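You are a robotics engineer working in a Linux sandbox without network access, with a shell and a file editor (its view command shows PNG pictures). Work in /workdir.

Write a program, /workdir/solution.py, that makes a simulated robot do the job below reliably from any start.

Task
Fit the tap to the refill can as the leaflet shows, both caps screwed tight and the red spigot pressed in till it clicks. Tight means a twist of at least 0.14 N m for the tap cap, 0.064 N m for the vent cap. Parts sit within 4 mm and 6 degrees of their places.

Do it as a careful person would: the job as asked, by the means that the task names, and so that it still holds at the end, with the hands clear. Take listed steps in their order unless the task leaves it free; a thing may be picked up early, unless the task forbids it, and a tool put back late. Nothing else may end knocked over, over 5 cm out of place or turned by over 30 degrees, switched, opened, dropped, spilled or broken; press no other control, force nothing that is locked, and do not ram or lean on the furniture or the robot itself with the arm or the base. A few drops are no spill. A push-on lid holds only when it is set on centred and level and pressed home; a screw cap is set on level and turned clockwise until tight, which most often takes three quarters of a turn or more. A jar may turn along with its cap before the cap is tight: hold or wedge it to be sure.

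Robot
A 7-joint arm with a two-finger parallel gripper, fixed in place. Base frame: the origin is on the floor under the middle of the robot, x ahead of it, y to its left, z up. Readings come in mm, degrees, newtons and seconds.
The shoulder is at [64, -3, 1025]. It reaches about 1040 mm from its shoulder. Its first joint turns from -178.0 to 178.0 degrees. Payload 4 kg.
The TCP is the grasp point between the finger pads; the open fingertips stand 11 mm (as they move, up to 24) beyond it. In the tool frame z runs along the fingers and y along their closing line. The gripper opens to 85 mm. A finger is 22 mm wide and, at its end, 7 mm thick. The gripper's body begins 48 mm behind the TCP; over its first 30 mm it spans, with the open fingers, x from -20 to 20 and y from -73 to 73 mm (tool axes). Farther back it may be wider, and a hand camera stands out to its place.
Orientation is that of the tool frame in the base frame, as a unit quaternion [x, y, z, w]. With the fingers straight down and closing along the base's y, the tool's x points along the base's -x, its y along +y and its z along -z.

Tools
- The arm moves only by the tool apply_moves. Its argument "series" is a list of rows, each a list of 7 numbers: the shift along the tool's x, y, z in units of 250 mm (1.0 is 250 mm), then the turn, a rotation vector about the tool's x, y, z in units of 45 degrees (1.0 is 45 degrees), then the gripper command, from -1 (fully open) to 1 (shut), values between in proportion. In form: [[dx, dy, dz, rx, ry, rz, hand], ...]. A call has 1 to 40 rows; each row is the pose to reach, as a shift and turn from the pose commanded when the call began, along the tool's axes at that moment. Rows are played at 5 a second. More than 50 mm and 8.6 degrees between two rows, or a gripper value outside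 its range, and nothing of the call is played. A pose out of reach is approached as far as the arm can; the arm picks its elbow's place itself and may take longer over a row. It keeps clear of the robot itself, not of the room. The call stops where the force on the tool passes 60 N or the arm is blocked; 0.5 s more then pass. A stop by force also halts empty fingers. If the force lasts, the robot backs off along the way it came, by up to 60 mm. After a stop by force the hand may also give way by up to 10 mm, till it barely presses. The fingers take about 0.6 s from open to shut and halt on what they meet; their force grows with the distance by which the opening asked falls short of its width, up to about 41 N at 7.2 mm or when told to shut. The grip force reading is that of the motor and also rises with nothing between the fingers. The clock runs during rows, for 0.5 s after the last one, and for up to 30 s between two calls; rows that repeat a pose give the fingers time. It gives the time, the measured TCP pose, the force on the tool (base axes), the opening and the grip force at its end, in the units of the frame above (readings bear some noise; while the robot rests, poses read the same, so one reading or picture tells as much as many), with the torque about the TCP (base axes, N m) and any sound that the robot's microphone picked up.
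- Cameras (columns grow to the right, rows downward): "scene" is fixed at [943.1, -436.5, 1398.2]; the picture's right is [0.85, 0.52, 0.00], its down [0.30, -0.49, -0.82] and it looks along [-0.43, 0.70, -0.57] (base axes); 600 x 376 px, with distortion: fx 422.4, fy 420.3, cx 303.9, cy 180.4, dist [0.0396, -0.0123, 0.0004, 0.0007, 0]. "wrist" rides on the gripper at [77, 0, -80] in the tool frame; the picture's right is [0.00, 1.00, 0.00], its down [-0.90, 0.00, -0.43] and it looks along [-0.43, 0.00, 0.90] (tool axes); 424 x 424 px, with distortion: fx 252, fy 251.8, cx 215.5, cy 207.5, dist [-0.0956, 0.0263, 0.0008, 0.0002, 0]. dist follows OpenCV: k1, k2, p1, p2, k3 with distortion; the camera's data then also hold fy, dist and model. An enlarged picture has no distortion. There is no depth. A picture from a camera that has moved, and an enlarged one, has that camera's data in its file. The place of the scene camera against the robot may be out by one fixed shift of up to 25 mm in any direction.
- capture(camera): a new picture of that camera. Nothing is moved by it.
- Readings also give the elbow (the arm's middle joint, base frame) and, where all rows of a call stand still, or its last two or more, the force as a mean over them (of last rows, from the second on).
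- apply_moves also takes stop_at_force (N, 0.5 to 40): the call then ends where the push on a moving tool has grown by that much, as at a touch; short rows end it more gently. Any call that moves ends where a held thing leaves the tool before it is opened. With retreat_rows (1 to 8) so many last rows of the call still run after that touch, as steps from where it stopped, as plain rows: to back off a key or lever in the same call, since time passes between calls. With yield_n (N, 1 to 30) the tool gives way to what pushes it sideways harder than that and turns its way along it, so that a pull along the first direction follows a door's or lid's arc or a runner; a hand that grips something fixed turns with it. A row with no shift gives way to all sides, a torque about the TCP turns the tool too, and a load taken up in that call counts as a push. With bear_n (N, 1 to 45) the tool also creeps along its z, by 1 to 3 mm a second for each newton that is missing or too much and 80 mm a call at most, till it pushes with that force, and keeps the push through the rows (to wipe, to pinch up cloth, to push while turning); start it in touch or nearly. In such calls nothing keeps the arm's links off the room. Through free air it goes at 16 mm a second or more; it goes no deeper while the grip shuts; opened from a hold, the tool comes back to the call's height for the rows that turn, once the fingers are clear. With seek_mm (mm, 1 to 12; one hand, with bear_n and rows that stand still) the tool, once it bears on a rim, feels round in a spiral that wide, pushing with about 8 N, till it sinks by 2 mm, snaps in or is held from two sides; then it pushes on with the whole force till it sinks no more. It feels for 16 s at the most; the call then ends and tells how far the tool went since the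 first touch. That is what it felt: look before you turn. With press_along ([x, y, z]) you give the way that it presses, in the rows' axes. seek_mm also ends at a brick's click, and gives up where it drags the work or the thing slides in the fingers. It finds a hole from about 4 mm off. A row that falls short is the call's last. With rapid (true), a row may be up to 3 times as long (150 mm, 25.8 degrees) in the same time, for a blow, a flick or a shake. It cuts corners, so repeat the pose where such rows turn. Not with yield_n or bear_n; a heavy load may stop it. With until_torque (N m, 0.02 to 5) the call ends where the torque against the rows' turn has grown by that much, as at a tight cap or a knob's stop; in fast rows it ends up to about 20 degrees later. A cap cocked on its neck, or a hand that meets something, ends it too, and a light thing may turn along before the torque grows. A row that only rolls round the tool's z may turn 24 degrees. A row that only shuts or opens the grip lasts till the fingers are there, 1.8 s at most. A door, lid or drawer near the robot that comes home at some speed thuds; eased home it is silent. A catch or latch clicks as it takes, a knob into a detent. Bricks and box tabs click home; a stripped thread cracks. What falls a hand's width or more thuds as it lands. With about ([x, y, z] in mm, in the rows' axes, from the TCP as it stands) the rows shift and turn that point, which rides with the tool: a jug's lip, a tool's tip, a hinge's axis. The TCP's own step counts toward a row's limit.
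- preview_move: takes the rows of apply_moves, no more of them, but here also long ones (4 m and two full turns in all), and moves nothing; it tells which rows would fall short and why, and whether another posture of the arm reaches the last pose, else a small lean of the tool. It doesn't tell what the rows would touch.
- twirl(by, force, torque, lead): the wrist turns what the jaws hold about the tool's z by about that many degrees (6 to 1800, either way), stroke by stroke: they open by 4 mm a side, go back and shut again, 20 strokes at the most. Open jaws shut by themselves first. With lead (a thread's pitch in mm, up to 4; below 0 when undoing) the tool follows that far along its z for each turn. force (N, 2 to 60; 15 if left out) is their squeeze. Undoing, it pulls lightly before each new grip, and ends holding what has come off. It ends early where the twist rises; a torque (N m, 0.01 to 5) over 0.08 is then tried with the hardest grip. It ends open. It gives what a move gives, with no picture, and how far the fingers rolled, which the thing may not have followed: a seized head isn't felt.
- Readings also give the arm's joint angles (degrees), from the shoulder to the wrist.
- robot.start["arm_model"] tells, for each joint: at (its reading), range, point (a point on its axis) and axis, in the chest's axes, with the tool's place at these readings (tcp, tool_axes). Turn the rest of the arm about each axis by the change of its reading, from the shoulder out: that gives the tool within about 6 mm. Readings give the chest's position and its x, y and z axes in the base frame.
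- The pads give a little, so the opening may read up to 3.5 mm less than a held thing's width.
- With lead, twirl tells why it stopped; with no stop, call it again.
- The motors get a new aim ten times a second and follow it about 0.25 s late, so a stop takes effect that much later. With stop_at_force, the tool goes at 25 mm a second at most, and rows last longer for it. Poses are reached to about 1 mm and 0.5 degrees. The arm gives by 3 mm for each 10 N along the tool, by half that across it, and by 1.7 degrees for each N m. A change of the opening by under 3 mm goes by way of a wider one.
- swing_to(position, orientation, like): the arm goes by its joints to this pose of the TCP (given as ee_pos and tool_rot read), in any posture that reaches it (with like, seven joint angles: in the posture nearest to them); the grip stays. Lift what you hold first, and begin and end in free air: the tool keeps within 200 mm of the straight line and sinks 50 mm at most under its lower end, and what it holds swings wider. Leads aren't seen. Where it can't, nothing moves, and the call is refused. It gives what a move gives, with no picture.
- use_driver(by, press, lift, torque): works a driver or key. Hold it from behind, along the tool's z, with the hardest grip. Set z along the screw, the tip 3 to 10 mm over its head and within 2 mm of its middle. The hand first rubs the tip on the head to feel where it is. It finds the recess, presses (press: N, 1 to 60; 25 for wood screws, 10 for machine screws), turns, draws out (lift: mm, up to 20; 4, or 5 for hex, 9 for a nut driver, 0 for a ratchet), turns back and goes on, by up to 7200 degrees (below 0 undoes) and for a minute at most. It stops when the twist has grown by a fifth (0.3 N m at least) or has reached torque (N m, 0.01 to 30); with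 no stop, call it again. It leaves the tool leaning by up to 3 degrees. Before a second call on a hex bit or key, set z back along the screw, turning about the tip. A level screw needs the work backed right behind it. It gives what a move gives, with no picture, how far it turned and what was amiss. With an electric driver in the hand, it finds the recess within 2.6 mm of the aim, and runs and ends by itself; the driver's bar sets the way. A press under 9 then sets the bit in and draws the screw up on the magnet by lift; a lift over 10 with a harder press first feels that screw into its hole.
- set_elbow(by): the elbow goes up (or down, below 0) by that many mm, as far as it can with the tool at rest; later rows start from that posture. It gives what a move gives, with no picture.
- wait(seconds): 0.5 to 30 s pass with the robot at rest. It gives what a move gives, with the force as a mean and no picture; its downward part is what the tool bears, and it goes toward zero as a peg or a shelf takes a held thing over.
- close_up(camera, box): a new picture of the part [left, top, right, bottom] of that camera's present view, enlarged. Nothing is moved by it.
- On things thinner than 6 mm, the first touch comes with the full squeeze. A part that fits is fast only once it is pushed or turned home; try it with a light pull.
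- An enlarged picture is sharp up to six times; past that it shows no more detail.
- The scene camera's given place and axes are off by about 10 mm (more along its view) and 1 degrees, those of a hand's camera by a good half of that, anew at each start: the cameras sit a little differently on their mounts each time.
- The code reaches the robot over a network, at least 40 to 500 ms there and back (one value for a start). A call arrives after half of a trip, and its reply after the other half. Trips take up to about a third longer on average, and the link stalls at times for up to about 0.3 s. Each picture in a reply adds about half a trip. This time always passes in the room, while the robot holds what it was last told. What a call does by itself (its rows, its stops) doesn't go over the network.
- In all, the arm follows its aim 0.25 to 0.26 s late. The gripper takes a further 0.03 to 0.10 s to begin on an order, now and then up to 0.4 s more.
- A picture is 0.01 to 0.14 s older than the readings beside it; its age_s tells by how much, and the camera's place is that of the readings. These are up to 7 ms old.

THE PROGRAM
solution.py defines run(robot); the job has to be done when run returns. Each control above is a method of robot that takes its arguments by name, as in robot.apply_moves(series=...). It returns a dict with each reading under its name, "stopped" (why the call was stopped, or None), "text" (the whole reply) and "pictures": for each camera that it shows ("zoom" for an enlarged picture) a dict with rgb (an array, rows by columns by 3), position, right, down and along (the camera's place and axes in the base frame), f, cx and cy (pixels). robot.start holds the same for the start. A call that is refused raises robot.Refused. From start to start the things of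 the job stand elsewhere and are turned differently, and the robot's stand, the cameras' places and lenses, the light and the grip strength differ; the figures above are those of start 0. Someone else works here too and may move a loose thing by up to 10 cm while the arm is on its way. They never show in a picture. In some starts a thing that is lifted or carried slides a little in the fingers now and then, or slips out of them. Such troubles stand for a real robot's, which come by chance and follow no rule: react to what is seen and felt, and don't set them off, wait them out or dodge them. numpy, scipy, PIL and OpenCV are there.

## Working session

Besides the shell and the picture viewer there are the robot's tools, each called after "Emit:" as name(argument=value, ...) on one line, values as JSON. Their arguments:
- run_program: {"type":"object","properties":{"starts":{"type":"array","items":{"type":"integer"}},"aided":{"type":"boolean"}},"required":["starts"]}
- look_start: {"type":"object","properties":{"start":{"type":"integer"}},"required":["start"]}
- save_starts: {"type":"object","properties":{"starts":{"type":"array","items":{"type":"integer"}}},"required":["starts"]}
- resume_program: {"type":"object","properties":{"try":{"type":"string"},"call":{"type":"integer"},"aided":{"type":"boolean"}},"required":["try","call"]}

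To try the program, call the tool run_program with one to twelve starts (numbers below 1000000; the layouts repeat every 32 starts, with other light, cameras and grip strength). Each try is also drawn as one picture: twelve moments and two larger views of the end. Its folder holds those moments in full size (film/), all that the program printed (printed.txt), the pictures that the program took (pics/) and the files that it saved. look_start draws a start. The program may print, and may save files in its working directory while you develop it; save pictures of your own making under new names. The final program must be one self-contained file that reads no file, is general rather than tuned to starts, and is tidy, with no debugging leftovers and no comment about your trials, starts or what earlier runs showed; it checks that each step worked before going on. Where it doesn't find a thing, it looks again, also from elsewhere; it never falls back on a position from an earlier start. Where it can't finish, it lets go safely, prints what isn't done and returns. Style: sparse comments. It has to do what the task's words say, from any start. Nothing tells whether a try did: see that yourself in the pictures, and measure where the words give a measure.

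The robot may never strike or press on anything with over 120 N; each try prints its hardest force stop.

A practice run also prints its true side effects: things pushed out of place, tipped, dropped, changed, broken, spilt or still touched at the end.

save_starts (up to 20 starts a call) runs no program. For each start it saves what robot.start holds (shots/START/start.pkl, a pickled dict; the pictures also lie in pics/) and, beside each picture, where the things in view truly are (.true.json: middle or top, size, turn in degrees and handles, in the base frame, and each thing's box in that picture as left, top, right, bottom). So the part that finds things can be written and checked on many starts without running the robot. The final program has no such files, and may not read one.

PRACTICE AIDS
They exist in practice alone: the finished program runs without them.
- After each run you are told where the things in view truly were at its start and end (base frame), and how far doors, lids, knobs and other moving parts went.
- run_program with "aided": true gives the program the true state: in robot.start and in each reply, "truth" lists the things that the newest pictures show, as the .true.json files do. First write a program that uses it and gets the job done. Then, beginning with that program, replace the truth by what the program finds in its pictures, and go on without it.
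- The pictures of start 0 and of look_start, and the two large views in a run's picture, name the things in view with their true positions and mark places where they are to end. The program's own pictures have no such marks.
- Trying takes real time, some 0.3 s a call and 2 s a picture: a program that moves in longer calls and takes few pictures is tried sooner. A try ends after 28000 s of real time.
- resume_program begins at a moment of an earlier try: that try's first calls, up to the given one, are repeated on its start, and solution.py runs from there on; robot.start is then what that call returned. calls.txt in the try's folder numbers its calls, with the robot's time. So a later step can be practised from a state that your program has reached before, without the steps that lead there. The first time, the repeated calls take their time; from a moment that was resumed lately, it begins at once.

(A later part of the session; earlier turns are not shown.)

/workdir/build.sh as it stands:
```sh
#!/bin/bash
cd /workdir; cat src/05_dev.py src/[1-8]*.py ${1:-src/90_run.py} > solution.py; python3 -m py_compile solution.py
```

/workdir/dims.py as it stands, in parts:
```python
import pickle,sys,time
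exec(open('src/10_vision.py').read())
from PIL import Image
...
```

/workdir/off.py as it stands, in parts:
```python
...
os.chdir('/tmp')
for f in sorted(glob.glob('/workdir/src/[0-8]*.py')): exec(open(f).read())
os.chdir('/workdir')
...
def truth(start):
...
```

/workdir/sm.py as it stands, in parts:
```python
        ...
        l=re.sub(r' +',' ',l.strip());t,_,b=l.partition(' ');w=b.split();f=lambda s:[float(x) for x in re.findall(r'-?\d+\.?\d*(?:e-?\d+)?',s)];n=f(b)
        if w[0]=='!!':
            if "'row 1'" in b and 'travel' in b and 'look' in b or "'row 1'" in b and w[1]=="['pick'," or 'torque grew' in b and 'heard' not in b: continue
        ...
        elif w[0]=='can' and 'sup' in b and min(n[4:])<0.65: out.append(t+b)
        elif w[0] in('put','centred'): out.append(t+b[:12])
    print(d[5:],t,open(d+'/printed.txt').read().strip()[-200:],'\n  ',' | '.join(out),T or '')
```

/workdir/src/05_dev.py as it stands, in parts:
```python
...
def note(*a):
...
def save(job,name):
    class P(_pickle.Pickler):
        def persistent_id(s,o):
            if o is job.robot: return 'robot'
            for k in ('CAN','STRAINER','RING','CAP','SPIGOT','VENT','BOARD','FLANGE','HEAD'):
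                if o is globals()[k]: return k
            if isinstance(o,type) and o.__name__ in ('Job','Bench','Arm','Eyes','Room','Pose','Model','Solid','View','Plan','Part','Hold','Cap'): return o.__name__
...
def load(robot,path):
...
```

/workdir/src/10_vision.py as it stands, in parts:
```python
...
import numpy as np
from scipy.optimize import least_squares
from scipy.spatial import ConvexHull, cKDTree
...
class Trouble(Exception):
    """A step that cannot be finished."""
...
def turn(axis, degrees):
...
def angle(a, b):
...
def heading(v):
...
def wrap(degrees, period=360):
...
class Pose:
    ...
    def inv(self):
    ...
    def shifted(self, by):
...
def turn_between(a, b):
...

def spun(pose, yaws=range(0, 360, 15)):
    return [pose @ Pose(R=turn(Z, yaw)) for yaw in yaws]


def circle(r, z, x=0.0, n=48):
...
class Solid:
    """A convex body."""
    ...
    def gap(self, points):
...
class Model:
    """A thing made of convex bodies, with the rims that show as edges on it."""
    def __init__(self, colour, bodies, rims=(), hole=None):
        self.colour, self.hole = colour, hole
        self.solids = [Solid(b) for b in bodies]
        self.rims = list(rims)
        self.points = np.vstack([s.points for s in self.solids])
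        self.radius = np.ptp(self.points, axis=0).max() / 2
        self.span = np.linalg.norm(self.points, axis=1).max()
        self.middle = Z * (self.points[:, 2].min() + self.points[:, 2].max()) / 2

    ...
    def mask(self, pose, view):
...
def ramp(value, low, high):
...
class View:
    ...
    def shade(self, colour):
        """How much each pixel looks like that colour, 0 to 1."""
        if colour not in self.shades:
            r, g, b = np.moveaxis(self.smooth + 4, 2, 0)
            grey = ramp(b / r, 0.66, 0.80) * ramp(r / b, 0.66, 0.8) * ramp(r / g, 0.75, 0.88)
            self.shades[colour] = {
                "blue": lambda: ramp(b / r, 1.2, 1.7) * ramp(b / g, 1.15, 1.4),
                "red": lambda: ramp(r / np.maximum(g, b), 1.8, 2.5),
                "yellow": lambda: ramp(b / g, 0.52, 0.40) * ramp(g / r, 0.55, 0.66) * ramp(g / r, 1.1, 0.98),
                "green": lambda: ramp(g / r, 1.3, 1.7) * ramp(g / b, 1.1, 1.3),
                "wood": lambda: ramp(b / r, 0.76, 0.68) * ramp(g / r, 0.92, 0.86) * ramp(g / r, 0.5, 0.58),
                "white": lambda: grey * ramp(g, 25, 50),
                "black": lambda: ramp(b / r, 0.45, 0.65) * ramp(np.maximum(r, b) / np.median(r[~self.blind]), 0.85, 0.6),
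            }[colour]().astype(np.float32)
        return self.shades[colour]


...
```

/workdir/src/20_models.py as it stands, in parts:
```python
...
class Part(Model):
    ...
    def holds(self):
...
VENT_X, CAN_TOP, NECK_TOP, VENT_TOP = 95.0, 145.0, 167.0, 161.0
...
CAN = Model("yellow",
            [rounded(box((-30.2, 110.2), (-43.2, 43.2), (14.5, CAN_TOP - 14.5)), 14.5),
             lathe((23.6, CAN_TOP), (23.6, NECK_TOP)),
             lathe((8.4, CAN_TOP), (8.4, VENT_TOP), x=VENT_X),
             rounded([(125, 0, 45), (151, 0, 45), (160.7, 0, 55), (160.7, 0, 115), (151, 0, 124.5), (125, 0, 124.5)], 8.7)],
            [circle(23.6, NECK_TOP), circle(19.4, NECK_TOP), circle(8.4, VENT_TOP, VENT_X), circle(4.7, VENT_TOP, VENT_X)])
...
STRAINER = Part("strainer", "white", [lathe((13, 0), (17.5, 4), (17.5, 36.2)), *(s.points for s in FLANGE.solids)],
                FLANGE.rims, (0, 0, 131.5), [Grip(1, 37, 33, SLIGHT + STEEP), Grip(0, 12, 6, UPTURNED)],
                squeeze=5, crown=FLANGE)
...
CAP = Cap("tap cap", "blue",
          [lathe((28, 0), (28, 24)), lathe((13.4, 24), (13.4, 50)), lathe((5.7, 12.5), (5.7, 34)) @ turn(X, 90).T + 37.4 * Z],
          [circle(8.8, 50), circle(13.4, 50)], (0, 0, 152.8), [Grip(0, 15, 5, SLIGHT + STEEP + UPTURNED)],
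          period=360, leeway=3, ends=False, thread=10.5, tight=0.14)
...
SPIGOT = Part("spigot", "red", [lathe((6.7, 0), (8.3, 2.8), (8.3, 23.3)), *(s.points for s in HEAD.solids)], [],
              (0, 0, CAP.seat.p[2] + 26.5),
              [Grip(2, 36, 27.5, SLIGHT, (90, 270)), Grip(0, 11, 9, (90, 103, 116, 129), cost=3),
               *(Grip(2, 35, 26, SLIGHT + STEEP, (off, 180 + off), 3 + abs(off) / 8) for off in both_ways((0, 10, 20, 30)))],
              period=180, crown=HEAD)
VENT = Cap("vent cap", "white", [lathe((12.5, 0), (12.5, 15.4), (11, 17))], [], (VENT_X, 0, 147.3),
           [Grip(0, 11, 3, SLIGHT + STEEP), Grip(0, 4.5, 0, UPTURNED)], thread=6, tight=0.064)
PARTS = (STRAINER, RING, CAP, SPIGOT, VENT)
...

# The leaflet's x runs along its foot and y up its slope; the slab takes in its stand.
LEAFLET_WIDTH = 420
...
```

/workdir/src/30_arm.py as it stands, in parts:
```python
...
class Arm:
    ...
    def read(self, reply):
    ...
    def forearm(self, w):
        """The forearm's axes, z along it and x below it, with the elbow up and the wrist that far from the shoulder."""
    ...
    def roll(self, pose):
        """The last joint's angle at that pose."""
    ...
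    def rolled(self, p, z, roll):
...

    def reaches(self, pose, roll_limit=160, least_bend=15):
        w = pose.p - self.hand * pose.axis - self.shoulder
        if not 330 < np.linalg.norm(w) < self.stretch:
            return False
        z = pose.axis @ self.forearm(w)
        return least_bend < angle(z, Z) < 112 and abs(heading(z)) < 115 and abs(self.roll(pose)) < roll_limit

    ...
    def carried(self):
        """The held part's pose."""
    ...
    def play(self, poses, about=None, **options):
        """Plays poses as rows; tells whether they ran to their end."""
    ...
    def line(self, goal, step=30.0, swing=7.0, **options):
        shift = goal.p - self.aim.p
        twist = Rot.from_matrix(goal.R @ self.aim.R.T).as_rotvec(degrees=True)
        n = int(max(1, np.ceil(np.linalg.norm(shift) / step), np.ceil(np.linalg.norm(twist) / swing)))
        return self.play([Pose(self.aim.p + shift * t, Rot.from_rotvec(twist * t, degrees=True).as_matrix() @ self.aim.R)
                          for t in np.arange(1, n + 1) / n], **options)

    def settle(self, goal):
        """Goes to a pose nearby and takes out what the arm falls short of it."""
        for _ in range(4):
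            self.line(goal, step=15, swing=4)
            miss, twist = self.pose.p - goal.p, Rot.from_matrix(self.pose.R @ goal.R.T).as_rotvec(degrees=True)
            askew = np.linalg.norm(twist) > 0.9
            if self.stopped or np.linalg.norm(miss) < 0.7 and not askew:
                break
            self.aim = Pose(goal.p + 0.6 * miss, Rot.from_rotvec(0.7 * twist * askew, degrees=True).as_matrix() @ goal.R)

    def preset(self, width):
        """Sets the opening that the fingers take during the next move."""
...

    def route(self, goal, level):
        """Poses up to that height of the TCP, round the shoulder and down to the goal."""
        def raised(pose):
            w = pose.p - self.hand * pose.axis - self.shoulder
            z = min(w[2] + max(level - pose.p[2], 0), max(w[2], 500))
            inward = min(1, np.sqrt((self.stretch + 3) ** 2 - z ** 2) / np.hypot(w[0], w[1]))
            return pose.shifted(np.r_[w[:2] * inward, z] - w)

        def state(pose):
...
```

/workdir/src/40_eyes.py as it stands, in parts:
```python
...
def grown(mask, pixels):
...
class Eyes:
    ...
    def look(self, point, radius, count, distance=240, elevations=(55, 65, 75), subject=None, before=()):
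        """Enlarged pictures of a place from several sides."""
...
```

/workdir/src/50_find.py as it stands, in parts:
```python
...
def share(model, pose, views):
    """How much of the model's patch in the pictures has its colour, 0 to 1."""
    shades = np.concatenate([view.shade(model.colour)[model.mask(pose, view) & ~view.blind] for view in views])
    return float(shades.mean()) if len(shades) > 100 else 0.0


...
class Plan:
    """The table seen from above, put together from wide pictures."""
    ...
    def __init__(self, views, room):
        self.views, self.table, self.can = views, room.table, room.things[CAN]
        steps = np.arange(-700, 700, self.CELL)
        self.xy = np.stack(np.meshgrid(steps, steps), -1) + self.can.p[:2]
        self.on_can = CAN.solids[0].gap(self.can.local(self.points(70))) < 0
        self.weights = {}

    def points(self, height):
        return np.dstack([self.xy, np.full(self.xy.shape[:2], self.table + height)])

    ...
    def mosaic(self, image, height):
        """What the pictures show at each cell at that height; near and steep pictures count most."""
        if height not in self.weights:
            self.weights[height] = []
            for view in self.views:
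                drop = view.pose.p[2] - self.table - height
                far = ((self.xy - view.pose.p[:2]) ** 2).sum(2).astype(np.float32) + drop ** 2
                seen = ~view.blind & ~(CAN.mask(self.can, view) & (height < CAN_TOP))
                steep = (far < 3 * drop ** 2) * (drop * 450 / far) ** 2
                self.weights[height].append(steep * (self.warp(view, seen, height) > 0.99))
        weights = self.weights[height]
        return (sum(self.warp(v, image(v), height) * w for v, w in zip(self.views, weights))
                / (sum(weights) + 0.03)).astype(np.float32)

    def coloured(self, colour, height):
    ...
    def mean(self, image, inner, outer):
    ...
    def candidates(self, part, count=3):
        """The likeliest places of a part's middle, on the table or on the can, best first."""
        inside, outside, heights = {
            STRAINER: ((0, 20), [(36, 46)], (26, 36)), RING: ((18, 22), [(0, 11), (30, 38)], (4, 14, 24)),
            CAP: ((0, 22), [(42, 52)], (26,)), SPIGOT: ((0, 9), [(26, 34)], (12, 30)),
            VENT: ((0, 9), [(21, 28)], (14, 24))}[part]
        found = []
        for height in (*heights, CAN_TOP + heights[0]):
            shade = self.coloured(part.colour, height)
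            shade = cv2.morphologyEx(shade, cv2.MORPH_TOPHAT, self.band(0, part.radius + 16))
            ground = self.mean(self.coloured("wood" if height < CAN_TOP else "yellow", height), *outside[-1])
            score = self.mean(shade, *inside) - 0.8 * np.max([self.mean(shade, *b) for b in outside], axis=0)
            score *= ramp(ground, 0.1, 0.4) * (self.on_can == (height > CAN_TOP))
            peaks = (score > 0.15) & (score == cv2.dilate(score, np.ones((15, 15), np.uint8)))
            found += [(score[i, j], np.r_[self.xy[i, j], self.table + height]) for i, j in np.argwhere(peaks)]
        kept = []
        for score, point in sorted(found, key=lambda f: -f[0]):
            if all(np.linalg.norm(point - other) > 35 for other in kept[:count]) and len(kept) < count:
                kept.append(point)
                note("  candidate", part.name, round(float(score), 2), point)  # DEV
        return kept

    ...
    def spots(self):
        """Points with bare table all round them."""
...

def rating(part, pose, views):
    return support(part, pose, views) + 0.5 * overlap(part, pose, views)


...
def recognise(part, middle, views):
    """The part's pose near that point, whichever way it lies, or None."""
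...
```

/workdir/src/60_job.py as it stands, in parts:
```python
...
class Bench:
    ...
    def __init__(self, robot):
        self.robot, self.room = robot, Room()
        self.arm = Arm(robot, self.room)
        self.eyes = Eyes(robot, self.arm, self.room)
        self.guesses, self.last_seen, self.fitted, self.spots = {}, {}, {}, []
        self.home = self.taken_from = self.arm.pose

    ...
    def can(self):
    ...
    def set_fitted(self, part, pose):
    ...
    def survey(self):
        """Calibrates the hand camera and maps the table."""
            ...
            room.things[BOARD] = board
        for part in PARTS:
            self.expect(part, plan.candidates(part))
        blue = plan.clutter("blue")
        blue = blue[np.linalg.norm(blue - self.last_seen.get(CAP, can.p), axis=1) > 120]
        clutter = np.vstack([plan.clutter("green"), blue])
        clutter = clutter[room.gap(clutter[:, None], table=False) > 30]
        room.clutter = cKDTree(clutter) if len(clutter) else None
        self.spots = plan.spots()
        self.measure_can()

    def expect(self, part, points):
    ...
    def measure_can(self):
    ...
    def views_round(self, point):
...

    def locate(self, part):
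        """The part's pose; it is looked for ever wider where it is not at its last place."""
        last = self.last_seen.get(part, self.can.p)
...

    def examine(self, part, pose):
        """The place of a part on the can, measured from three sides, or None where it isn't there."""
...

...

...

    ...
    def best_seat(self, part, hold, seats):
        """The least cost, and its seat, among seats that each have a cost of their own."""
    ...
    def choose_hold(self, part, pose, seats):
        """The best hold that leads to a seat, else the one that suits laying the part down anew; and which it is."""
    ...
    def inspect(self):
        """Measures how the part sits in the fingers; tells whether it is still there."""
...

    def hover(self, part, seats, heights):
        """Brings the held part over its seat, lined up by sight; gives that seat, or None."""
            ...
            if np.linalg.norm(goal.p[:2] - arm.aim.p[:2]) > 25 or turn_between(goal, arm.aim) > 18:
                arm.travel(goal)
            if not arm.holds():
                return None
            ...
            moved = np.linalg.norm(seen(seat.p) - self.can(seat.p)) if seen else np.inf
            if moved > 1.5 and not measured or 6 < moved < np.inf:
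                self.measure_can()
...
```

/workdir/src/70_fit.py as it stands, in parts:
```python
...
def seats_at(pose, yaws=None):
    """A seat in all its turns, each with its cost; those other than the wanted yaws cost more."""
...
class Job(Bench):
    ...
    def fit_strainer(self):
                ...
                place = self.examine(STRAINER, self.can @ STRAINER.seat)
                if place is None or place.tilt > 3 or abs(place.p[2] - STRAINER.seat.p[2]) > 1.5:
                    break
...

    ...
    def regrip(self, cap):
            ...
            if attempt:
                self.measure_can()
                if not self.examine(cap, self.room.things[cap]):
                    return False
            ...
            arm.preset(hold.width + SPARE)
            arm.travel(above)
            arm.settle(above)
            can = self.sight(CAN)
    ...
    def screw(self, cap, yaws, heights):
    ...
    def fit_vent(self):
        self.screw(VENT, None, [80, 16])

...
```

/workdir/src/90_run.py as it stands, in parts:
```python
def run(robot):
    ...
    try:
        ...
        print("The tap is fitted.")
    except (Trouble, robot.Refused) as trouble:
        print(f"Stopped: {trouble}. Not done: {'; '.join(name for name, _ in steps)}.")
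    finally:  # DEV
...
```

View /workdir/v/m.png

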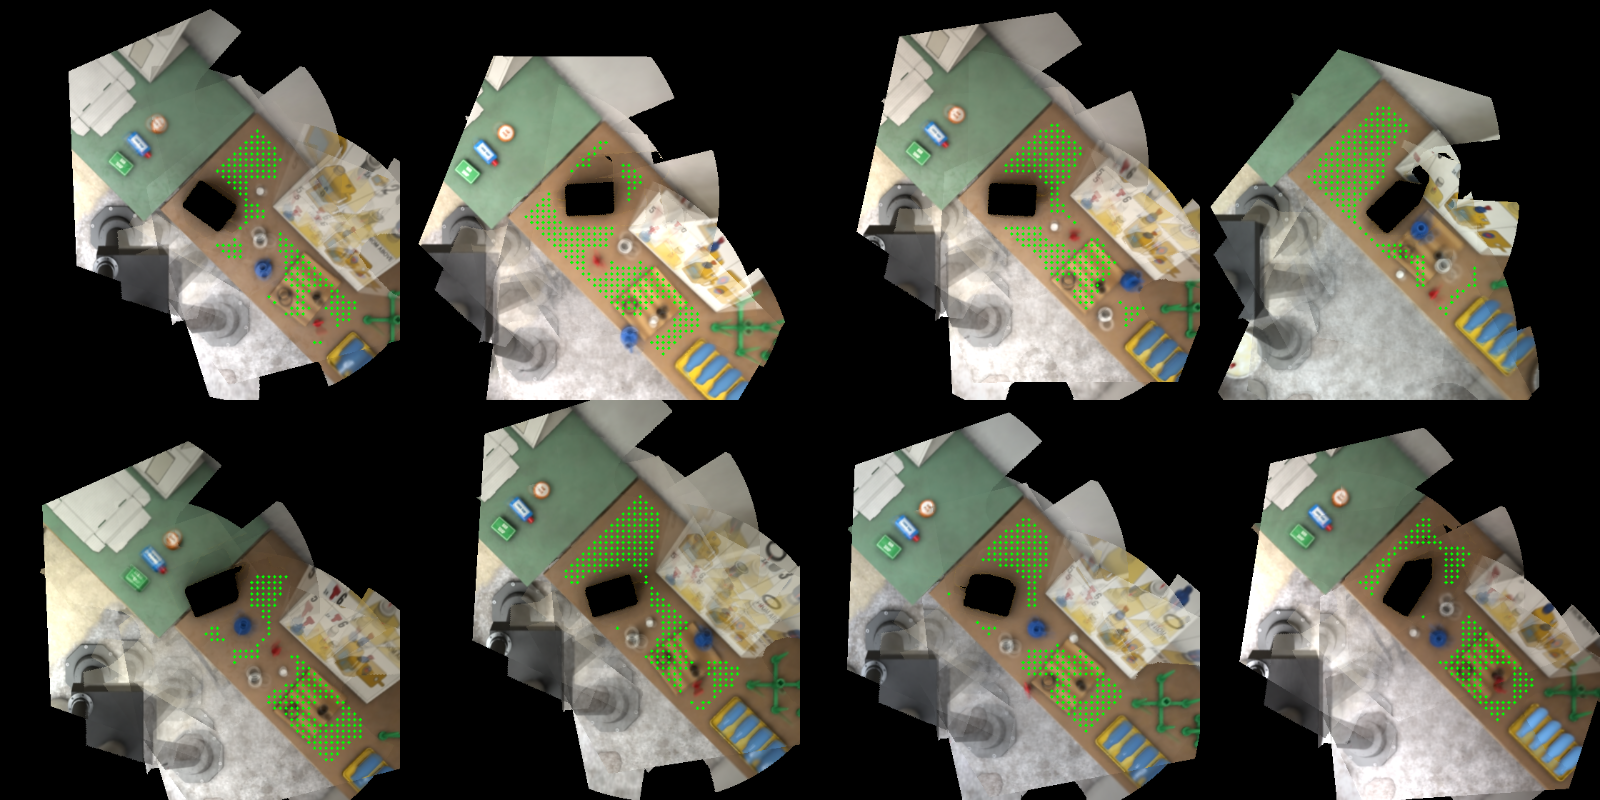

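```bash
cd /workdir && for s in 0 1 2 3 4 5; do echo "== $s"; grep "CAL\|\] can \|target" runs/024_start$s/notes.txt | head -$([ $s = 2 ] && echo 14 || echo 5) | cut -c1-140; done; python3 vm.py 24:2 "look<examine|look<measure" 6 260 0 200
```

```text
== 0
[31] CAL 1833 1645 [-1.92  2.05  0.36  2.59 -6.13 -1.41] [0.08 0.2  0.19 0.15 0.08 0.12]
[31] can [564.88 400.73 738.96] -177.6 overlap 0.94
[61] can [564.59 401.17 739.39] -177.68 sup [0.92, 0.86, 0.92]
[98]   target [0.44 0.4  0.  ] 0.37 0.8 0.54
[184]   target [ 0.23 -0.09  0.  ] 0.24 0.83 0.6
== 1
[36] CAL 2185 1974 [ 3.76  0.79 -0.42  4.32  0.55  1.88] [0.11 0.19 0.16 0.16 0.09 0.11]
[36] can [447.44 422.31 740.5 ] 57.9 overlap 0.84
[66] can [447.85 422.68 739.24] 57.92 sup [0.69, 0.9, 0.62]
[110]   target [0.18 0.39 0.  ] -0.27 0.92 0.9
[113]   target [0.07 0.32 0.  ] -0.16 0.92 0.9
== 2
[30] CAL 1539 1441 [ -1.   -13.43 -13.34  -6.2   -8.46   2.09] [0.14 0.37 0.21 0.29 0.11 0.15]
[30] can [531.14 455.65 738.83] 130.6 overlap 0.95
[59] can [530.87 455.94 739.45] 130.56 sup [0.96, 0.88, 0.94]
[96]   target [ 0.93 -0.39  0.  ] 0.14 0.86 0.85
[157]   target [-0.45 -2.59  0.  ] -0.29 0.98 0.93
[168] can [530.56 453.91 739.13] 130.13 sup [0.94, 0.89, 0.75]
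[172]   target [0.52 0.21 0.  ] 0.23 0.96 0.66
[278]   target [0.22 0.52 0.  ] 0.27 0.89 0.8
[403]   target [1.71 0.48 0.  ] 0.19 0.84 0.74
[414] can [530.89 455.31 739.45] 130.39 sup [0.87, 0.85, 0.89]
[420]   target [ 0.51 -0.84  0.  ] -0.07 0.84 0.75
[454]   target [-0.18 -0.71  0.  ] 0.27 0.94 0.93
[495]   target [0.12 0.31 0.  ] -0.05 0.93 0.93
[513]   target [ 0.96 -0.45  0.  ] -0.11 0.81 0.81
== 3
[34] CAL 523 296 [-0.78 -9.89 13.06  3.43  0.2  -6.87] [0.17 0.4  0.55 0.39 0.26 0.62]
[34] can [275.22 410.36 738.52] -35.8 overlap 0.83
[67] can [274.78 409.97 739.18] -35.61 sup [0.88, 0.74, 0.79]
[111]   target [ 0.06 -0.06  0.  ] -1.16 0.84 0.78
== 4
[33] CAL 1028 952 [-3.45 -1.51  2.52 -3.23  5.   -2.51] [0.18 0.31 0.25 0.24 0.14 0.17]
[33] can [363.64 537.97 739.18] 22.5 overlap 0.79
[62] can [363.37 537.94 739.56] 22.45 sup [0.95, 0.8, 0.98]
[291]   target [ 0.34 -0.05  0.  ] -0.25 0.97 0.86
[294]   target [ 0.46 -0.13  0.  ] -0.24 0.94 0.88
== 5
[32] CAL 938 796 [-2.76 -6.88 -3.74 -6.79 -9.15  1.55] [0.1  0.21 0.26 0.18 0.12 0.21]
[32] can [389.95 336.93 739.76] -3.0 overlap 0.7
[63] can [389.8  337.05 739.88] -3.08 sup [0.63, 0.74, 0.91]
[103]   target [ 0.2  -0.13  0.  ] -0.06 0.68 0.45
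[190]   target [ 0.57 -0.41  0.  ] -0.02 0.95 0.75
```

View /workdir/v/m.png

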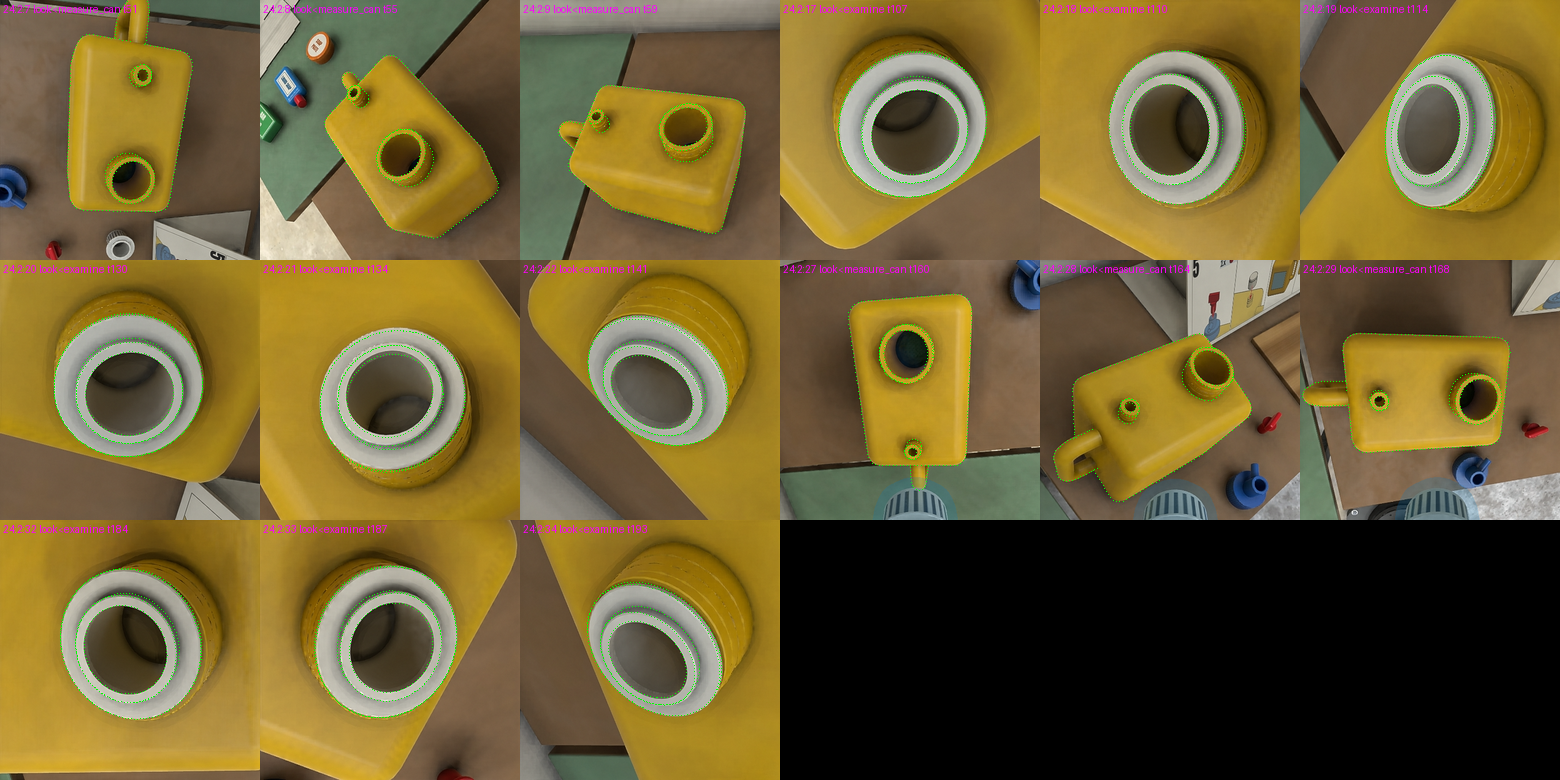

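```bash
cd /workdir && cp -r src src_024 && python3 - <<'E'
def edit(p,*pairs):
    p='/workdir/src/'+p;s=open(p).read()
    for a,b in pairs:
        if isinstance(a,tuple):
            i=s.index(a[0]);j=s.index(a[1],i) if a[1] else len(s);s=s[:i]+b+s[j:]
        else:
            assert s.count(a)==1,(p,a,s.count(a));s=s.replace(a,b)
    open(p,'w').write(s)
open('/workdir/ed.py','w').write('''def edit(p,*pairs):
    p='/workdir/src/'+p;s=open(p).read()
    for a,b in pairs:
        if isinstance(a,tuple):
            i=s.index(a[0]);j=s.index(a[1],i) if a[1] else len(s);s=s[:i]+b+s[j:]
        else:
            assert s.count(a)==1,(p,a,s.count(a));s=s.replace(a,b)
    open(p,'w').write(s)
''')
edit('10_vision.py',
('def spun(','''def between(a, b, step, swing=7.0):
    """Poses from a to b, at most that many mm and degrees apart."""
    shift, twist = b.p - a.p, Rot.from_matrix(b.R @ a.R.T).as_rotvec(degrees=True)
    n = int(max(1, np.ceil(np.linalg.norm(shift) / step), np.ceil(np.linalg.norm(twist) / swing)))
    return [Pose(a.p + shift * t, Rot.from_rotvec(twist * t, degrees=True).as_matrix() @ a.R)
            for t in np.arange(1, n + 1) / n]


def spun('''),
('''                "white": lambda''','''                "mat": lambda: ramp(g / r, 1.1, 1.25) * ramp(g / b, 1.05, 1.15),
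                "white": lambda'''))
edit('20_models.py',
(('# The leaflet\'s x runs',None),'''# The leaflet's x runs along its foot and y up its slope; the wedge takes in its stand.
LEAFLET_WIDTH = 420
LEAFLET = Model("white", [[(side * (LEAFLET_WIDTH / 2 + 3), y, z) for side in (1, -1)
                           for y, z in ((-2, 2), (312, 2), (312, -25), (98, -172))]])
'''))
edit('10_vision.py',('self.solids = [Solid(b) for b in bodies]','self.solids = [Solid(np.array(b, float)) for b in bodies]'))
edit('30_arm.py',
('''    def reaches(self, pose, roll_limit=160, least_bend=15):''','''    def reaches(self, pose, roll_limit=160, least_bend=15, slack=0):'''),
('np.linalg.norm(w) < self.stretch:','np.linalg.norm(w) < self.stretch + slack:'),
(('        shift = goal.p - self.aim.p\n','    def settle'),'''        return self.play(between(self.aim, goal, step, swing), **options)

'''),
(('    def route(',None),'''    def across(self, first, last, step=40, swing=8):
        """Poses that swing the wrist round the shoulder, and bend and roll it evenly."""
        def state(pose, roll):
            w = pose.p - self.hand * pose.axis - self.shoulder
            z = pose.axis @ self.forearm(w)
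            return np.r_[np.hypot(w[0], w[1]), heading(w), w[2], heading(z), angle(z, Z), roll + wrap(self.roll(pose) - roll)]

        def pose_of(s):
            w = turn(Z, s[1]) @ [s[0], 0, s[2]]
            z = self.forearm(w) @ turn(Z, s[3]) @ turn(Y, s[4]) @ Z
            return self.rolled(self.shoulder + w + self.hand * z, z, s[5])

        a, b, n = state(first, self.joints[6]), state(last, 0), 1
        while n < 200:
            poses = [pose_of(a + (b - a) * k / n) for k in range(1, n + 1)]
            stride = max(max(np.linalg.norm(q.p - p.p) / step, turn_between(p, q) / swing)
                         for p, q in itertools.pairwise([first] + poses))
            if stride < 1:
                break
            n = int(n * stride) + 1
        return poses

    def route(self, goal, level):
        """Poses up to that height of the TCP, across and down to the goal."""
        def raised(pose):
            w = pose.p - self.hand * pose.axis - self.shoulder
            z = min(w[2] + max(level - pose.p[2], 0), max(w[2], 500))
            inward = min(1, np.sqrt((self.stretch + 3) ** 2 - z ** 2) / np.hypot(w[0], w[1]))
            return pose.shifted(np.r_[w[:2] * inward, z] - w)

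        first, last = raised(self.aim), raised(goal)
        return between(self.aim, first, 38) + self.across(first, last) + between(last, goal, 38)

    def wanted(self, poses, goal, most):
        """The gap to keep at each pose on the way to the goal: near either end no more than there is."""
        points = self.points()
        return np.minimum(most, np.min([self.room.gap(end(points)) - 2 + np.linalg.norm([q.p - end.p for q in poses], axis=1) / 4
                                        for end in (self.aim, goal)], axis=0))

    def low_route(self, goal, via):
        """Poses that take the held part past a point to the goal, each as low as is clear; or None."""
        def over(pose, point):
            return pose.shifted((point - pose(held.p)) * [1, 1, 0])

        held, points = self.load[1], self.points()
        start, turned = self.aim(held.p), over(goal, via)
        swing = [self.aim] + self.across(self.aim, turned.shifted(Z * (start - turned(held.p))[2]), 20, 6)
        poses = [over(pose, point) for pose, point in zip(swing, np.linspace(start, via, len(swing)))]
        poses = [Pose([*q.p[:2], self.aim.p[2]], q.R) for q in poses] + between(turned, goal, 20)
        levels = np.arange(self.room.table + 20, self.room.table + 380, 12)
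        heights = []
        for pose, want in zip(poses, self.wanted(poses, goal, 18)):
            blocked = self.room.gap(pose(points) + (levels - pose.p[2])[:, None, None] * Z) < want
            heights.append(levels[blocked].max(initial=levels[0]) + 12)
        heights = maximum_filter1d(heights, 3)
        heights[len(swing):] = np.maximum.accumulate(heights[len(swing):])
        poses = [self.aim] + [Pose([*q.p[:2], z], q.R) for q, z in zip(poses, heights)] + [goal]
        poses = [pose for a, b in itertools.pairwise(poses) for pose in between(a, b, 24)]
        return poses if heights.max() < levels[-1] and all(self.reaches(q, 175, 10, 10) for q in poses[::2]) else None

    def follow(self, poses):
        done = self.play(poses + poses[-1:] * 3)
        if done and abs(self.joints[2]) > 42:
            self.read(self.robot.set_elbow(by=250))
            self.aim = self.pose
        return done

    def travel(self, goal):
        """Goes to the goal at the lowest level that is clear."""
        points, best = self.points(), None
        for level in min(self.aim.p[2], goal.p[2]) + np.arange(0, 400, 45):
            poses = self.route(goal, level)
            spare = (self.room.gap(np.array([q(points) for q in poses])) - self.wanted(poses, goal, 28)).min()
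            if best is None or spare > best[0] + 1:
                best = spare, poses
            if spare >= 0:
                break
        note("travel", len(best[1]), round(best[0], 1), goal.p, round(self.roll(goal)))  # DEV
        return self.follow(best[1])
'''),
('poses[-1:] * 3','poses[-1:] * 2'))
edit('10_vision.py',('from scipy.optimize','from scipy.ndimage import maximum_filter1d\nfrom scipy.optimize'))
edit('50_find.py',
('''    shades = np.concatenate([view.shade(model.colour)[model.mask(pose, view) & ~view.blind] for view in views])
''','''    shades = np.concatenate([[], *(view.shade(model.colour)[model.mask(pose, view) & ~view.blind] for view in views)])
'''),
('''        self.weights = {}
''','''        self.weights = {}
        self.hidden = {view: view.blind | (LEAFLET in room.things and grown(LEAFLET.mask(room.things[LEAFLET], view), 1))
                       for view in views}
'''),
('seen = ~view.blind & ~(CAN','seen = ~self.hidden[view] & ~(CAN'),
('''            ground = self.mean(self.coloured("wood" if height < CAN_TOP else "yellow", height), *outside[-1])
''','''            ground = (self.coloured("yellow", height) if height > CAN_TOP
                      else self.coloured("wood", height) + 0.3 * self.coloured("mat", height))
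            ground = self.mean(ground, *outside[-1])
'''),
('def rating(','''def near_edge(spots, shoulder):
    """The line along which the bare table ends toward the robot: with (x, y, 1) it gives the way beyond it."""
    if len(spots) < 30:
        return np.zeros(3)
    hull = ConvexHull(spots[:, :2], qhull_options="QJ")
    lengths = np.linalg.norm(np.diff(hull.points[hull.simplices], axis=1)[:, 0], axis=1)
    return hull.equations[(lengths * (hull.equations @ [*shoulder[:2], 1] > 0)).argmax()]


def rating('''))
edit('60_job.py',
('''        self.spots = plan.spots()
''','''        self.spots = plan.spots()
        self.edge = near_edge(self.spots, self.arm.shoulder)
'''),
(('    def locate(','    def examine('),'''    def views_by_can(self):
        """Wide pictures of the table on each side of the can."""
        sides = self.can([(-105, 0, 0), (40, 120, 0), (215, 0, 0), (40, -120, 0)])
        return [view for side in sides for view in self.eyes.look(side, None, 1, distance=380, elevations=(60, 70, 80))]

    def locate(self, part):
        """The part's pose; it is looked for ever wider where it is not at its last place."""
        last = self.last_seen.get(part, self.can.p)
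        bearing = heading(self.can.p - self.arm.shoulder)
        searches = [None, lambda: self.views_round(last), self.views_by_can,
                    *(functools.partial(self.sweep, bearing + aside) for aside in (0, -25, 35))]
        wide, tried = [], []
        for search in searches:
            if search:
                wide = wide[-7:] + search()
                self.expect(part, Plan(wide, self.room).candidates(part) if wide else [])
            for point in self.guesses[part]:
                visits = [views for place, views in tried if np.linalg.norm(place - point) < 25]
                if len(visits) < 2:
                    views = self.eyes.look(point, part.radius + 30, 3, subject=part, before=sum(visits, []))
                    tried.append((point, views))
                    pose = views and recognise(part, point, views)
                    if pose:
                        self.expect(part, [pose(part.middle)])
                        self.room.things[part] = pose
                        return pose
        raise Trouble(f"the {part.name} was not found")

'''),
('    def hover(','''    def carry(self, goal):
        """Takes the held part to the tool's goal, low over the table and away from its edge, lest it fall far."""
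        arm = self.arm

        def risk(poses):
            path = np.array([pose(arm.load[1].p) for pose in poses])
            beyond = path[:, :2] @ self.edge[:2] + self.edge[2]
            lengths = np.linalg.norm(np.diff(path, axis=0), axis=1)
            return lengths @ ((path[:, 2] - self.room.table + 30) * (0.3 + np.exp(np.minimum(beyond, 150) / 70)))[1:]

        end = goal(arm.load[1].p)
        vias = [end, *(via for via in end + circle(160, 0, n=12) if np.linalg.norm((via - arm.carried.p)[:2]) < 120
                       + np.linalg.norm((end - arm.carried.p)[:2]) and self.edge @ [*via[:2], 1] < 25)]
        ways = [poses for poses in (arm.low_route(goal, via) for via in vias) if poses]
        note("carry", len(vias), [(len(w), round(risk(w) / 1000)) for w in ways])  # DEV
        return arm.follow(min(ways, key=risk)) if ways else arm.travel(goal)

    def hover('''),
('''                arm.travel(goal)
            if not arm.holds():''','''                self.carry(goal)
            if not arm.holds():'''),
('if moved > 1.5 and not measured or 6 < moved < np.inf:','if moved > 4 and not measured or 6 < moved < np.inf:'),
('''            arm.travel(above)
            if not self.inspect():''','''            self.carry(above)
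            if not self.inspect():'''),
('''        self.guesses, self.last_seen, self.fitted, self.spots = {}, {}, {}, []
''','''        self.guesses, self.last_seen, self.fitted = {}, {}, {}
        self.spots, self.edge = [], np.zeros(3)
'''))
edit('70_fit.py',
('abs(place.p[2] - STRAINER.seat.p[2]) > 1.5','abs(place.p[2] - STRAINER.seat.p[2]) > 2.5'),
('''        self.screw(VENT, None, [80, 16])''','''        self.measure_can()
        self.screw(VENT, None, [16])'''))
edit('90_run.py',('''    except (Trouble, robot.Refused) as trouble:
        print(f"Stopped''','''    except Exception as trouble:
        import traceback; traceback.print_exc(file=_OUT)  # DEV
        print(f"Stopped'''))
E
cat t4.py t5.py | head -60; grep -n "gap(self, points)" -A2 src/10_vision.py
```

```text
# offline planner test on survey views + truth
exec(open('/workdir/off.py').read())
import time
class Fake:
    def __init__(s,st): s.start=pickle.load(open(f'/workdir/shots/{st}/start.pkl','rb'))
trace=lambda a:None
ims=[];jobs={}
for st in (0,1,2,6,7,9,11,12,15):
    note=lambda *a:None
    vs=views(f'6:{st}');job=Job(Fake(st));job.sweep=lambda b:vs;job.measure_can=lambda:None
    job.survey();del job.sweep,job.measure_can;jobs[st]=job
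    pl=Plan(vs,job.room)
    rgb=np.dstack([pl.mosaic(lambda v:v.smooth[...,k],0) for k in range(3)]).astype(np.uint8)
    if job.room.clutter:
      for p in job.room.clutter.data:
        j,i=((p[:2]-pl.xy[0,0])/2.5).round().astype(int);rgb[i,j]=(255,0,255-3*(p[2]-740).clip(0,80))
    for p in job.spots:
        j,i=((p[:2]-pl.xy[0,0])/2.5).round().astype(int);rgb[i-1:i+2,j-1:j+2]=(0,255,0)
    ims.append(rgb[20:400,170:550])
    job.robot.n=0;save(job,f'/tmp/job{st}')
montage(ims,5)
exec(open('/workdir/off.py').read())
import time,sys
trace=lambda a:None;note=lambda *a:None
N=dict(zip(PARTS,('strainer cup','sealing ring','tap cap','tap spigot','vent cap')))
rng=np.random.default_rng(1)
def seats(part):
    return seats_at(part.seat.shifted(Z*getattr(part,'thread',0)),{CAP:[30],SPIGOT:(0,180)}.get(part))
def canon(part,pose): return pose if part.period else Pose(pose.p, turn(Z, heading(pose.axis)) @ turn(Y, pose.tilt))
for st in (0,7):
    job=load(None,f'/tmp/job{st}.pkl');T=truth(st);arm=job.arm;print('==',st)
    for part in PARTS:
        t=T[N[part]];R=turn(Z,t['yaw']);pose=Pose(np.array(t['centre'])-part.middle,R);t0=time.time()
        if t['tilt']>5: pose.p[2]=750
        hold,direct=job.choose_hold(part,pose,seats(part))
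        out=f"{part.name[:6]} "+(f"lean {hold.lean:.0f} w {hold.width:.0f} {direct} seat {job.best_seat(part,hold,seats(part))[0]:.0f}" if hold else 'NONE')+f" {time.time()-t0:.0f}s |"
        if isinstance(part,Cap):
            runs=[]
            for yaw in (0,90):
                pl=spun(part.seat,[yaw])[0];h=job.turning_hold(part,pl)
                runs.append((round(h.lean),next((by-5 for by in range(5,330,5) if job.seat_cost(part,h,pl.turned(turn(Z,-by)))==np.inf),325)) if h else None)
            out+=f' turns {runs} |'
        del job.room.things[part]
        if part is not RING:
          for k in range(3):
            spots=[s for s in job.free_spots(part) if heading(s)<heading(job.can.p)];spot=spots[rng.integers(len(spots))]
            pose=part.resting(turn(Z,rng.uniform(0,360))@turn(Y,180 if k==2 and part is VENT else 90 if isinstance(part,Cap) else 80)@turn(Z,90+rng.uniform(-40,40) if part is SPIGOT else rng.uniform(90,270)-90),spot);seq='';t0=time.time()
            for n in range(4):
                pose=canon(part,pose);hold,direct=job.choose_hold(part,pose,seats(part))
                if hold is None: seq+='X';break
                seq+=f'{hold.lean:.0f}'+('!' if direct else '>')
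                if direct: break
                arm.load=part,hold.inv();job.taken_from=pose@hold;arm.width=hold.width;pose=next(job.rests(),None);arm.load=None
                if pose is None: seq+='norest';break
            out+=f' {seq}({time.time()-t0:.0f}s)'
        print('  ',out,flush=True)
        job.set_fitted(part,job.can@part.seat)
129:    def gap(self, points):
130-        return (points @ self.SIDES.T - self.extent).max(-1)
131-
```

```bash
cd /workdir && sed -i "s/'BOARD','FLANGE'/'BOARD','LEAFLET','FLANGE'/" src/05_dev.py && cat > t4.py <<'E'
# builds /tmp/job<layout>.pkl from recorded sweeps
exec(open('/workdir/off.py').read())
class Fake:
    def __init__(s,st): s.start=pickle.load(open(f'/workdir/shots/{st}/start.pkl','rb'))
trace=lambda a:None;note=lambda *a:None
N=dict(zip(PARTS,('strainer cup','sealing ring','tap cap','tap spigot','vent cap')))
for run in '23:32 23:33 23:34 23:35 22:4 23:37 18:6 23:39 23:40 22:9 23:42 18:11 23:44 23:45 23:46 23:47'.split():
    st=int(run.split(':')[1])%32;T=truth(st)
    vs=views(run,'overview')[:7];job=Job(Fake(st));job.sweep=lambda b:vs;job.measure_can=lambda:None
    job.survey();del job.sweep,job.measure_can
    print(st,'edge',job.edge,'can beyond',round(job.edge@[*job.can.p[:2],1]),[(len(job.guesses[p]),round(np.linalg.norm((job.guesses[p][0]-T[N[p]]['centre'])[:2]))) for p in PARTS],flush=True)
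    job.robot.n=0;save(job,f'/tmp/job{st}')
E
python3 t4.py
cat > t11.py <<'E'
exec(open('/workdir/off.py').read())
import time,sys
trace=lambda a:None;note=lambda *a:None
N=dict(zip(PARTS,('strainer cup','sealing ring','tap cap','tap spigot','vent cap')))
H=dict(zip(PARTS,(46,12,20,32,16)))
def seats(part): return seats_at(part.seat.shifted(Z*getattr(part,'thread',0)),{CAP:[30],SPIGOT:(0,180)}.get(part))
for st in map(int,sys.argv[1:]):
    job=load(None,f'/tmp/job{st}.pkl');T=truth(st);arm=job.arm;out=f'{st}:'
    for part in PARTS:
        t=T[N[part]];pose=Pose(np.array(t['centre'])-part.middle,turn(Z,t['yaw'] if part.period else 0))
        if t['tilt']>5: pose.p[2]=750
        hold,direct=job.choose_hold(part,pose,seats(part));del job.room.things[part]
        if direct:
            arm.pose=arm.aim=(pose@hold).shifted(45*Z);arm.joints[6]=arm.roll(arm.pose);arm.load=part,hold.inv();arm.width=hold.width;arm.preset(hold.width)
            goal=(job.can@job.best_seat(part,hold,seats(part))[1]@hold).shifted(Z*H[part]);got=[]
            arm.follow=got.append;arm.travel=lambda g:got.append(None);t0=time.time();job.carry(goal)
            if got[0]:
                P=np.array([q(arm.load[1].p) for q in got[0]]);L=np.linalg.norm(np.diff(P,axis=0),axis=1);hi=P[1:,2]>840
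                out+=f' | n{len(P)} low {L[~hi].sum():.0f} hi {L[hi].sum():.0f} top {P[:,2].max()-740:.0f} e{(P[1:][hi,:2]@job.edge[:2]+job.edge[2]).max():.0f} {time.time()-t0:.0f}s'
            else: out+=' | FALLBACK'
            arm.load=None
        else: out+=' | indirect' if hold else ' | NONE'
        job.set_fitted(part,job.can@part.seat)
    print(out,flush=True)
E
(python3 t11.py 0 1 2 3 4 5 6 7 & python3 t11.py 8 9 10 11 12 13 14 15; wait) | sort -n
```

```text
0 edge [ -0.71  -0.71 456.38] can beyond -226 [(3, 2), (3, 1), (3, 2), (1, 2), (3, 4)]
1 edge [ -0.71  -0.71 558.  ] can beyond -57 [(3, 7), (3, 1), (3, 3), (1, 4), (3, 2)]
2 edge [ -0.71  -0.71 555.62] can beyond -141 [(3, 2), (3, 1), (3, 4), (1, 2), (3, 3)]
3 edge [ -0.69  -0.73 397.35] can beyond -89 [(3, 2), (3, 2), (3, 2), (1, 3), (3, 3)]
4 edge [ -0.74  -0.68 565.28] can beyond -66 [(3, 1), (3, 0), (2, 2), (2, 1), (3, 4)]
5 edge [ -0.71  -0.71 457.3 ] can beyond -57 [(3, 4), (3, 1), (3, 4), (1, 1), (3, 3)]
6 edge [ -0.71  -0.71 595.33] can beyond -57 [(3, 4), (3, 3), (3, 7), (1, 2), (3, 3)]
7 edge [ -0.71  -0.71 556.65] can beyond -226 [(3, 1), (3, 2), (3, 4), (1, 3), (3, 3)]
8 edge [ -0.71  -0.71 556.13] can beyond -198 [(3, 1), (3, 2), (3, 8), (1, 4), (3, 3)]
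9 edge [ -0.71  -0.71 501.39] can beyond -113 [(3, 3), (3, 1), (3, 1), (1, 1), (3, 4)]
10 edge [ -0.71  -0.71 456.93] can beyond -85 [(3, 1), (3, 1), (3, 6), (2, 7), (3, 4)]
11 edge [ -0.71  -0.71 557.02] can beyond -57 [(3, 2), (3, 2), (3, 7), (1, 2), (3, 7)]
12 edge [ -0.71  -0.71 458.67] can beyond -113 [(3, 1), (3, 1), (3, 6), (2, 2), (3, 2)]
13 edge [ -0.71  -0.71 411.36] can beyond -28 [(3, 2), (3, 1), (3, 2), (1, 3), (3, 2)]
14 edge [ -0.71  -0.71 510.09] can beyond -42 [(3, 3), (3, 1), (3, 3), (1, 3), (3, 5)]
15 edge [ -0.71  -0.71 509.46] can beyond -170 [(3, 8), (3, 2), (3, 8), (1, 3), (3, 2)]
0: | n19 low 107 hi 206 top 192 e-186 3s | n28 low 271 hi 224 top 191 e-187 3s | n49 low 421 hi 231 top 198 e-190 6s | n28 low 140 hi 195 top 219 e-146 8s | n38 low 404 hi 195 top 172 e-120 3s
1: | n17 low 49 hi 202 top 195 e-57 2s | n28 low 287 hi 230 top 193 e-57 2s | n43 low 133 hi 239 top 200 e-57 2s | n34 low 400 hi 223 top 220 e-57 3s | n37 low 292 hi 193 top 174 e-149 3s
2: | n18 low 96 hi 202 top 193 e-141 3s | n29 low 269 hi 210 top 191 e-141 3s | n20 low 30 hi 229 top 199 e-11 2s | n21 low 144 hi 201 top 219 e-115 4s | n40 low 443 hi 338 top 206 e-149 4s
3: | n23 low 118 hi 272 top 193 e-89 2s | n43 low 541 hi 215 top 192 e-89 1s | n52 low 195 hi 364 top 199 e-89 3s | n43 low 510 hi 261 top 220 e-89 4s | n25 low 96 hi 180 top 173 e-101 2s
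4: | n26 low 237 hi 223 top 193 e-66 3s | n32 low 368 hi 228 top 191 e-66 3s | n19 low 23 hi 248 top 199 e-66 3s | n23 low 204 hi 221 top 220 e-66 4s | n27 low 283 hi 194 top 183 e-156 5s
5: | n39 low 432 hi 301 top 193 e-57 3s | n30 low 226 hi 318 top 192 e-57 1s | n42 low 363 hi 373 top 196 e-57 4s | n25 low 118 hi 311 top 220 e-57 2s | n14 low 36 hi 187 top 185 e-120 1s
6: | n37 low 336 hi 318 top 193 e-57 3s | n22 low 115 hi 287 top 191 e-57 2s | n25 low 93 hi 326 top 196 e-57 3s | n29 low 243 hi 283 top 220 e-57 6s | n30 low 354 hi 177 top 172 e-112 5s
7: | n32 low 231 hi 216 top 194 e-190 5s | n27 low 224 hi 249 top 203 e-179 6s | n20 low 80 hi 240 top 197 e-181 6s | n31 low 368 hi 196 top 218 e-197 6s | n40 low 439 hi 211 top 185 e-133 3s
8: | n28 low 255 hi 207 top 194 e-198 5s | n32 low 265 hi 286 top 204 e-198 5s | n22 low 132 hi 240 top 197 e-198 5s | n42 low 477 hi 204 top 218 e-198 8s | n38 low 512 hi 179 top 172 e-134 4s
9: | n38 low 433 hi 281 top 193 e-113 4s | n26 low 162 hi 301 top 191 e-113 3s | n20 low 23 hi 311 top 199 e-113 4s | n31 low 261 hi 261 top 220 e-113 4s | n29 low 299 hi 190 top 172 e-134 3s
10: | n26 low 225 hi 197 top 194 e-85 2s | n27 low 229 hi 229 top 192 e-85 1s | n33 low 101 hi 229 top 199 e-85 3s | n30 low 291 hi 206 top 220 e-85 2s | n24 low 232 hi 196 top 173 e-69 2s
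11: | n20 low 124 hi 215 top 193 e-57 2s | n31 low 313 hi 261 top 192 e-57 1s | n42 low 453 hi 282 top 196 e-57 4s | n41 low 477 hi 262 top 220 e-57 4s | n31 low 334 hi 200 top 182 e-149 3s
12: | n24 low 201 hi 200 top 193 e-113 1s | n32 low 359 hi 207 top 192 e-113 2s | n40 low 105 hi 232 top 199 e-113 3s | n37 low 400 hi 198 top 220 e-113 3s | n40 low 333 hi 396 top 173 e-66 2s
13: | n20 low 81 hi 240 top 193 e-28 1s | n25 low 171 hi 290 top 192 e-28 1s | n48 low 255 hi 289 top 199 e-28 3s | n36 low 372 hi 276 top 220 e-28 4s | n13 low 23 hi 207 top 185 e-94 1s
14: | n20 low 92 hi 266 top 193 e-42 1s | n30 low 220 hi 311 top 191 e-42 1s | n54 low 333 hi 330 top 197 e-42 4s | n28 low 147 hi 289 top 219 e-42 2s | n28 low 139 hi 175 top 172 e-112 4s
15: | n22 low 189 hi 206 top 193 e-170 6s | n20 low 108 hi 212 top 190 e-133 6s | n33 low 24 hi 229 top 208 e-130 5s | n26 low 269 hi 197 top 218 e-140 6s | n23 low 174 hi 198 top 172 e-75 3s
```

```bash
cd /workdir && ./build.sh && sed -i "s/        elif w\[0\] in('put','centred')/        elif w[0]=='carry' and b.endswith('[]'): out.append(t+'NOWAY')\n        elif w[0] in('put','centred')/; s/        if w\[0\]=='!!':/        if not w or not t.startswith('['): continue\n        if w[0]=='!!':/" sm.py
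```

```text
(no output)
```

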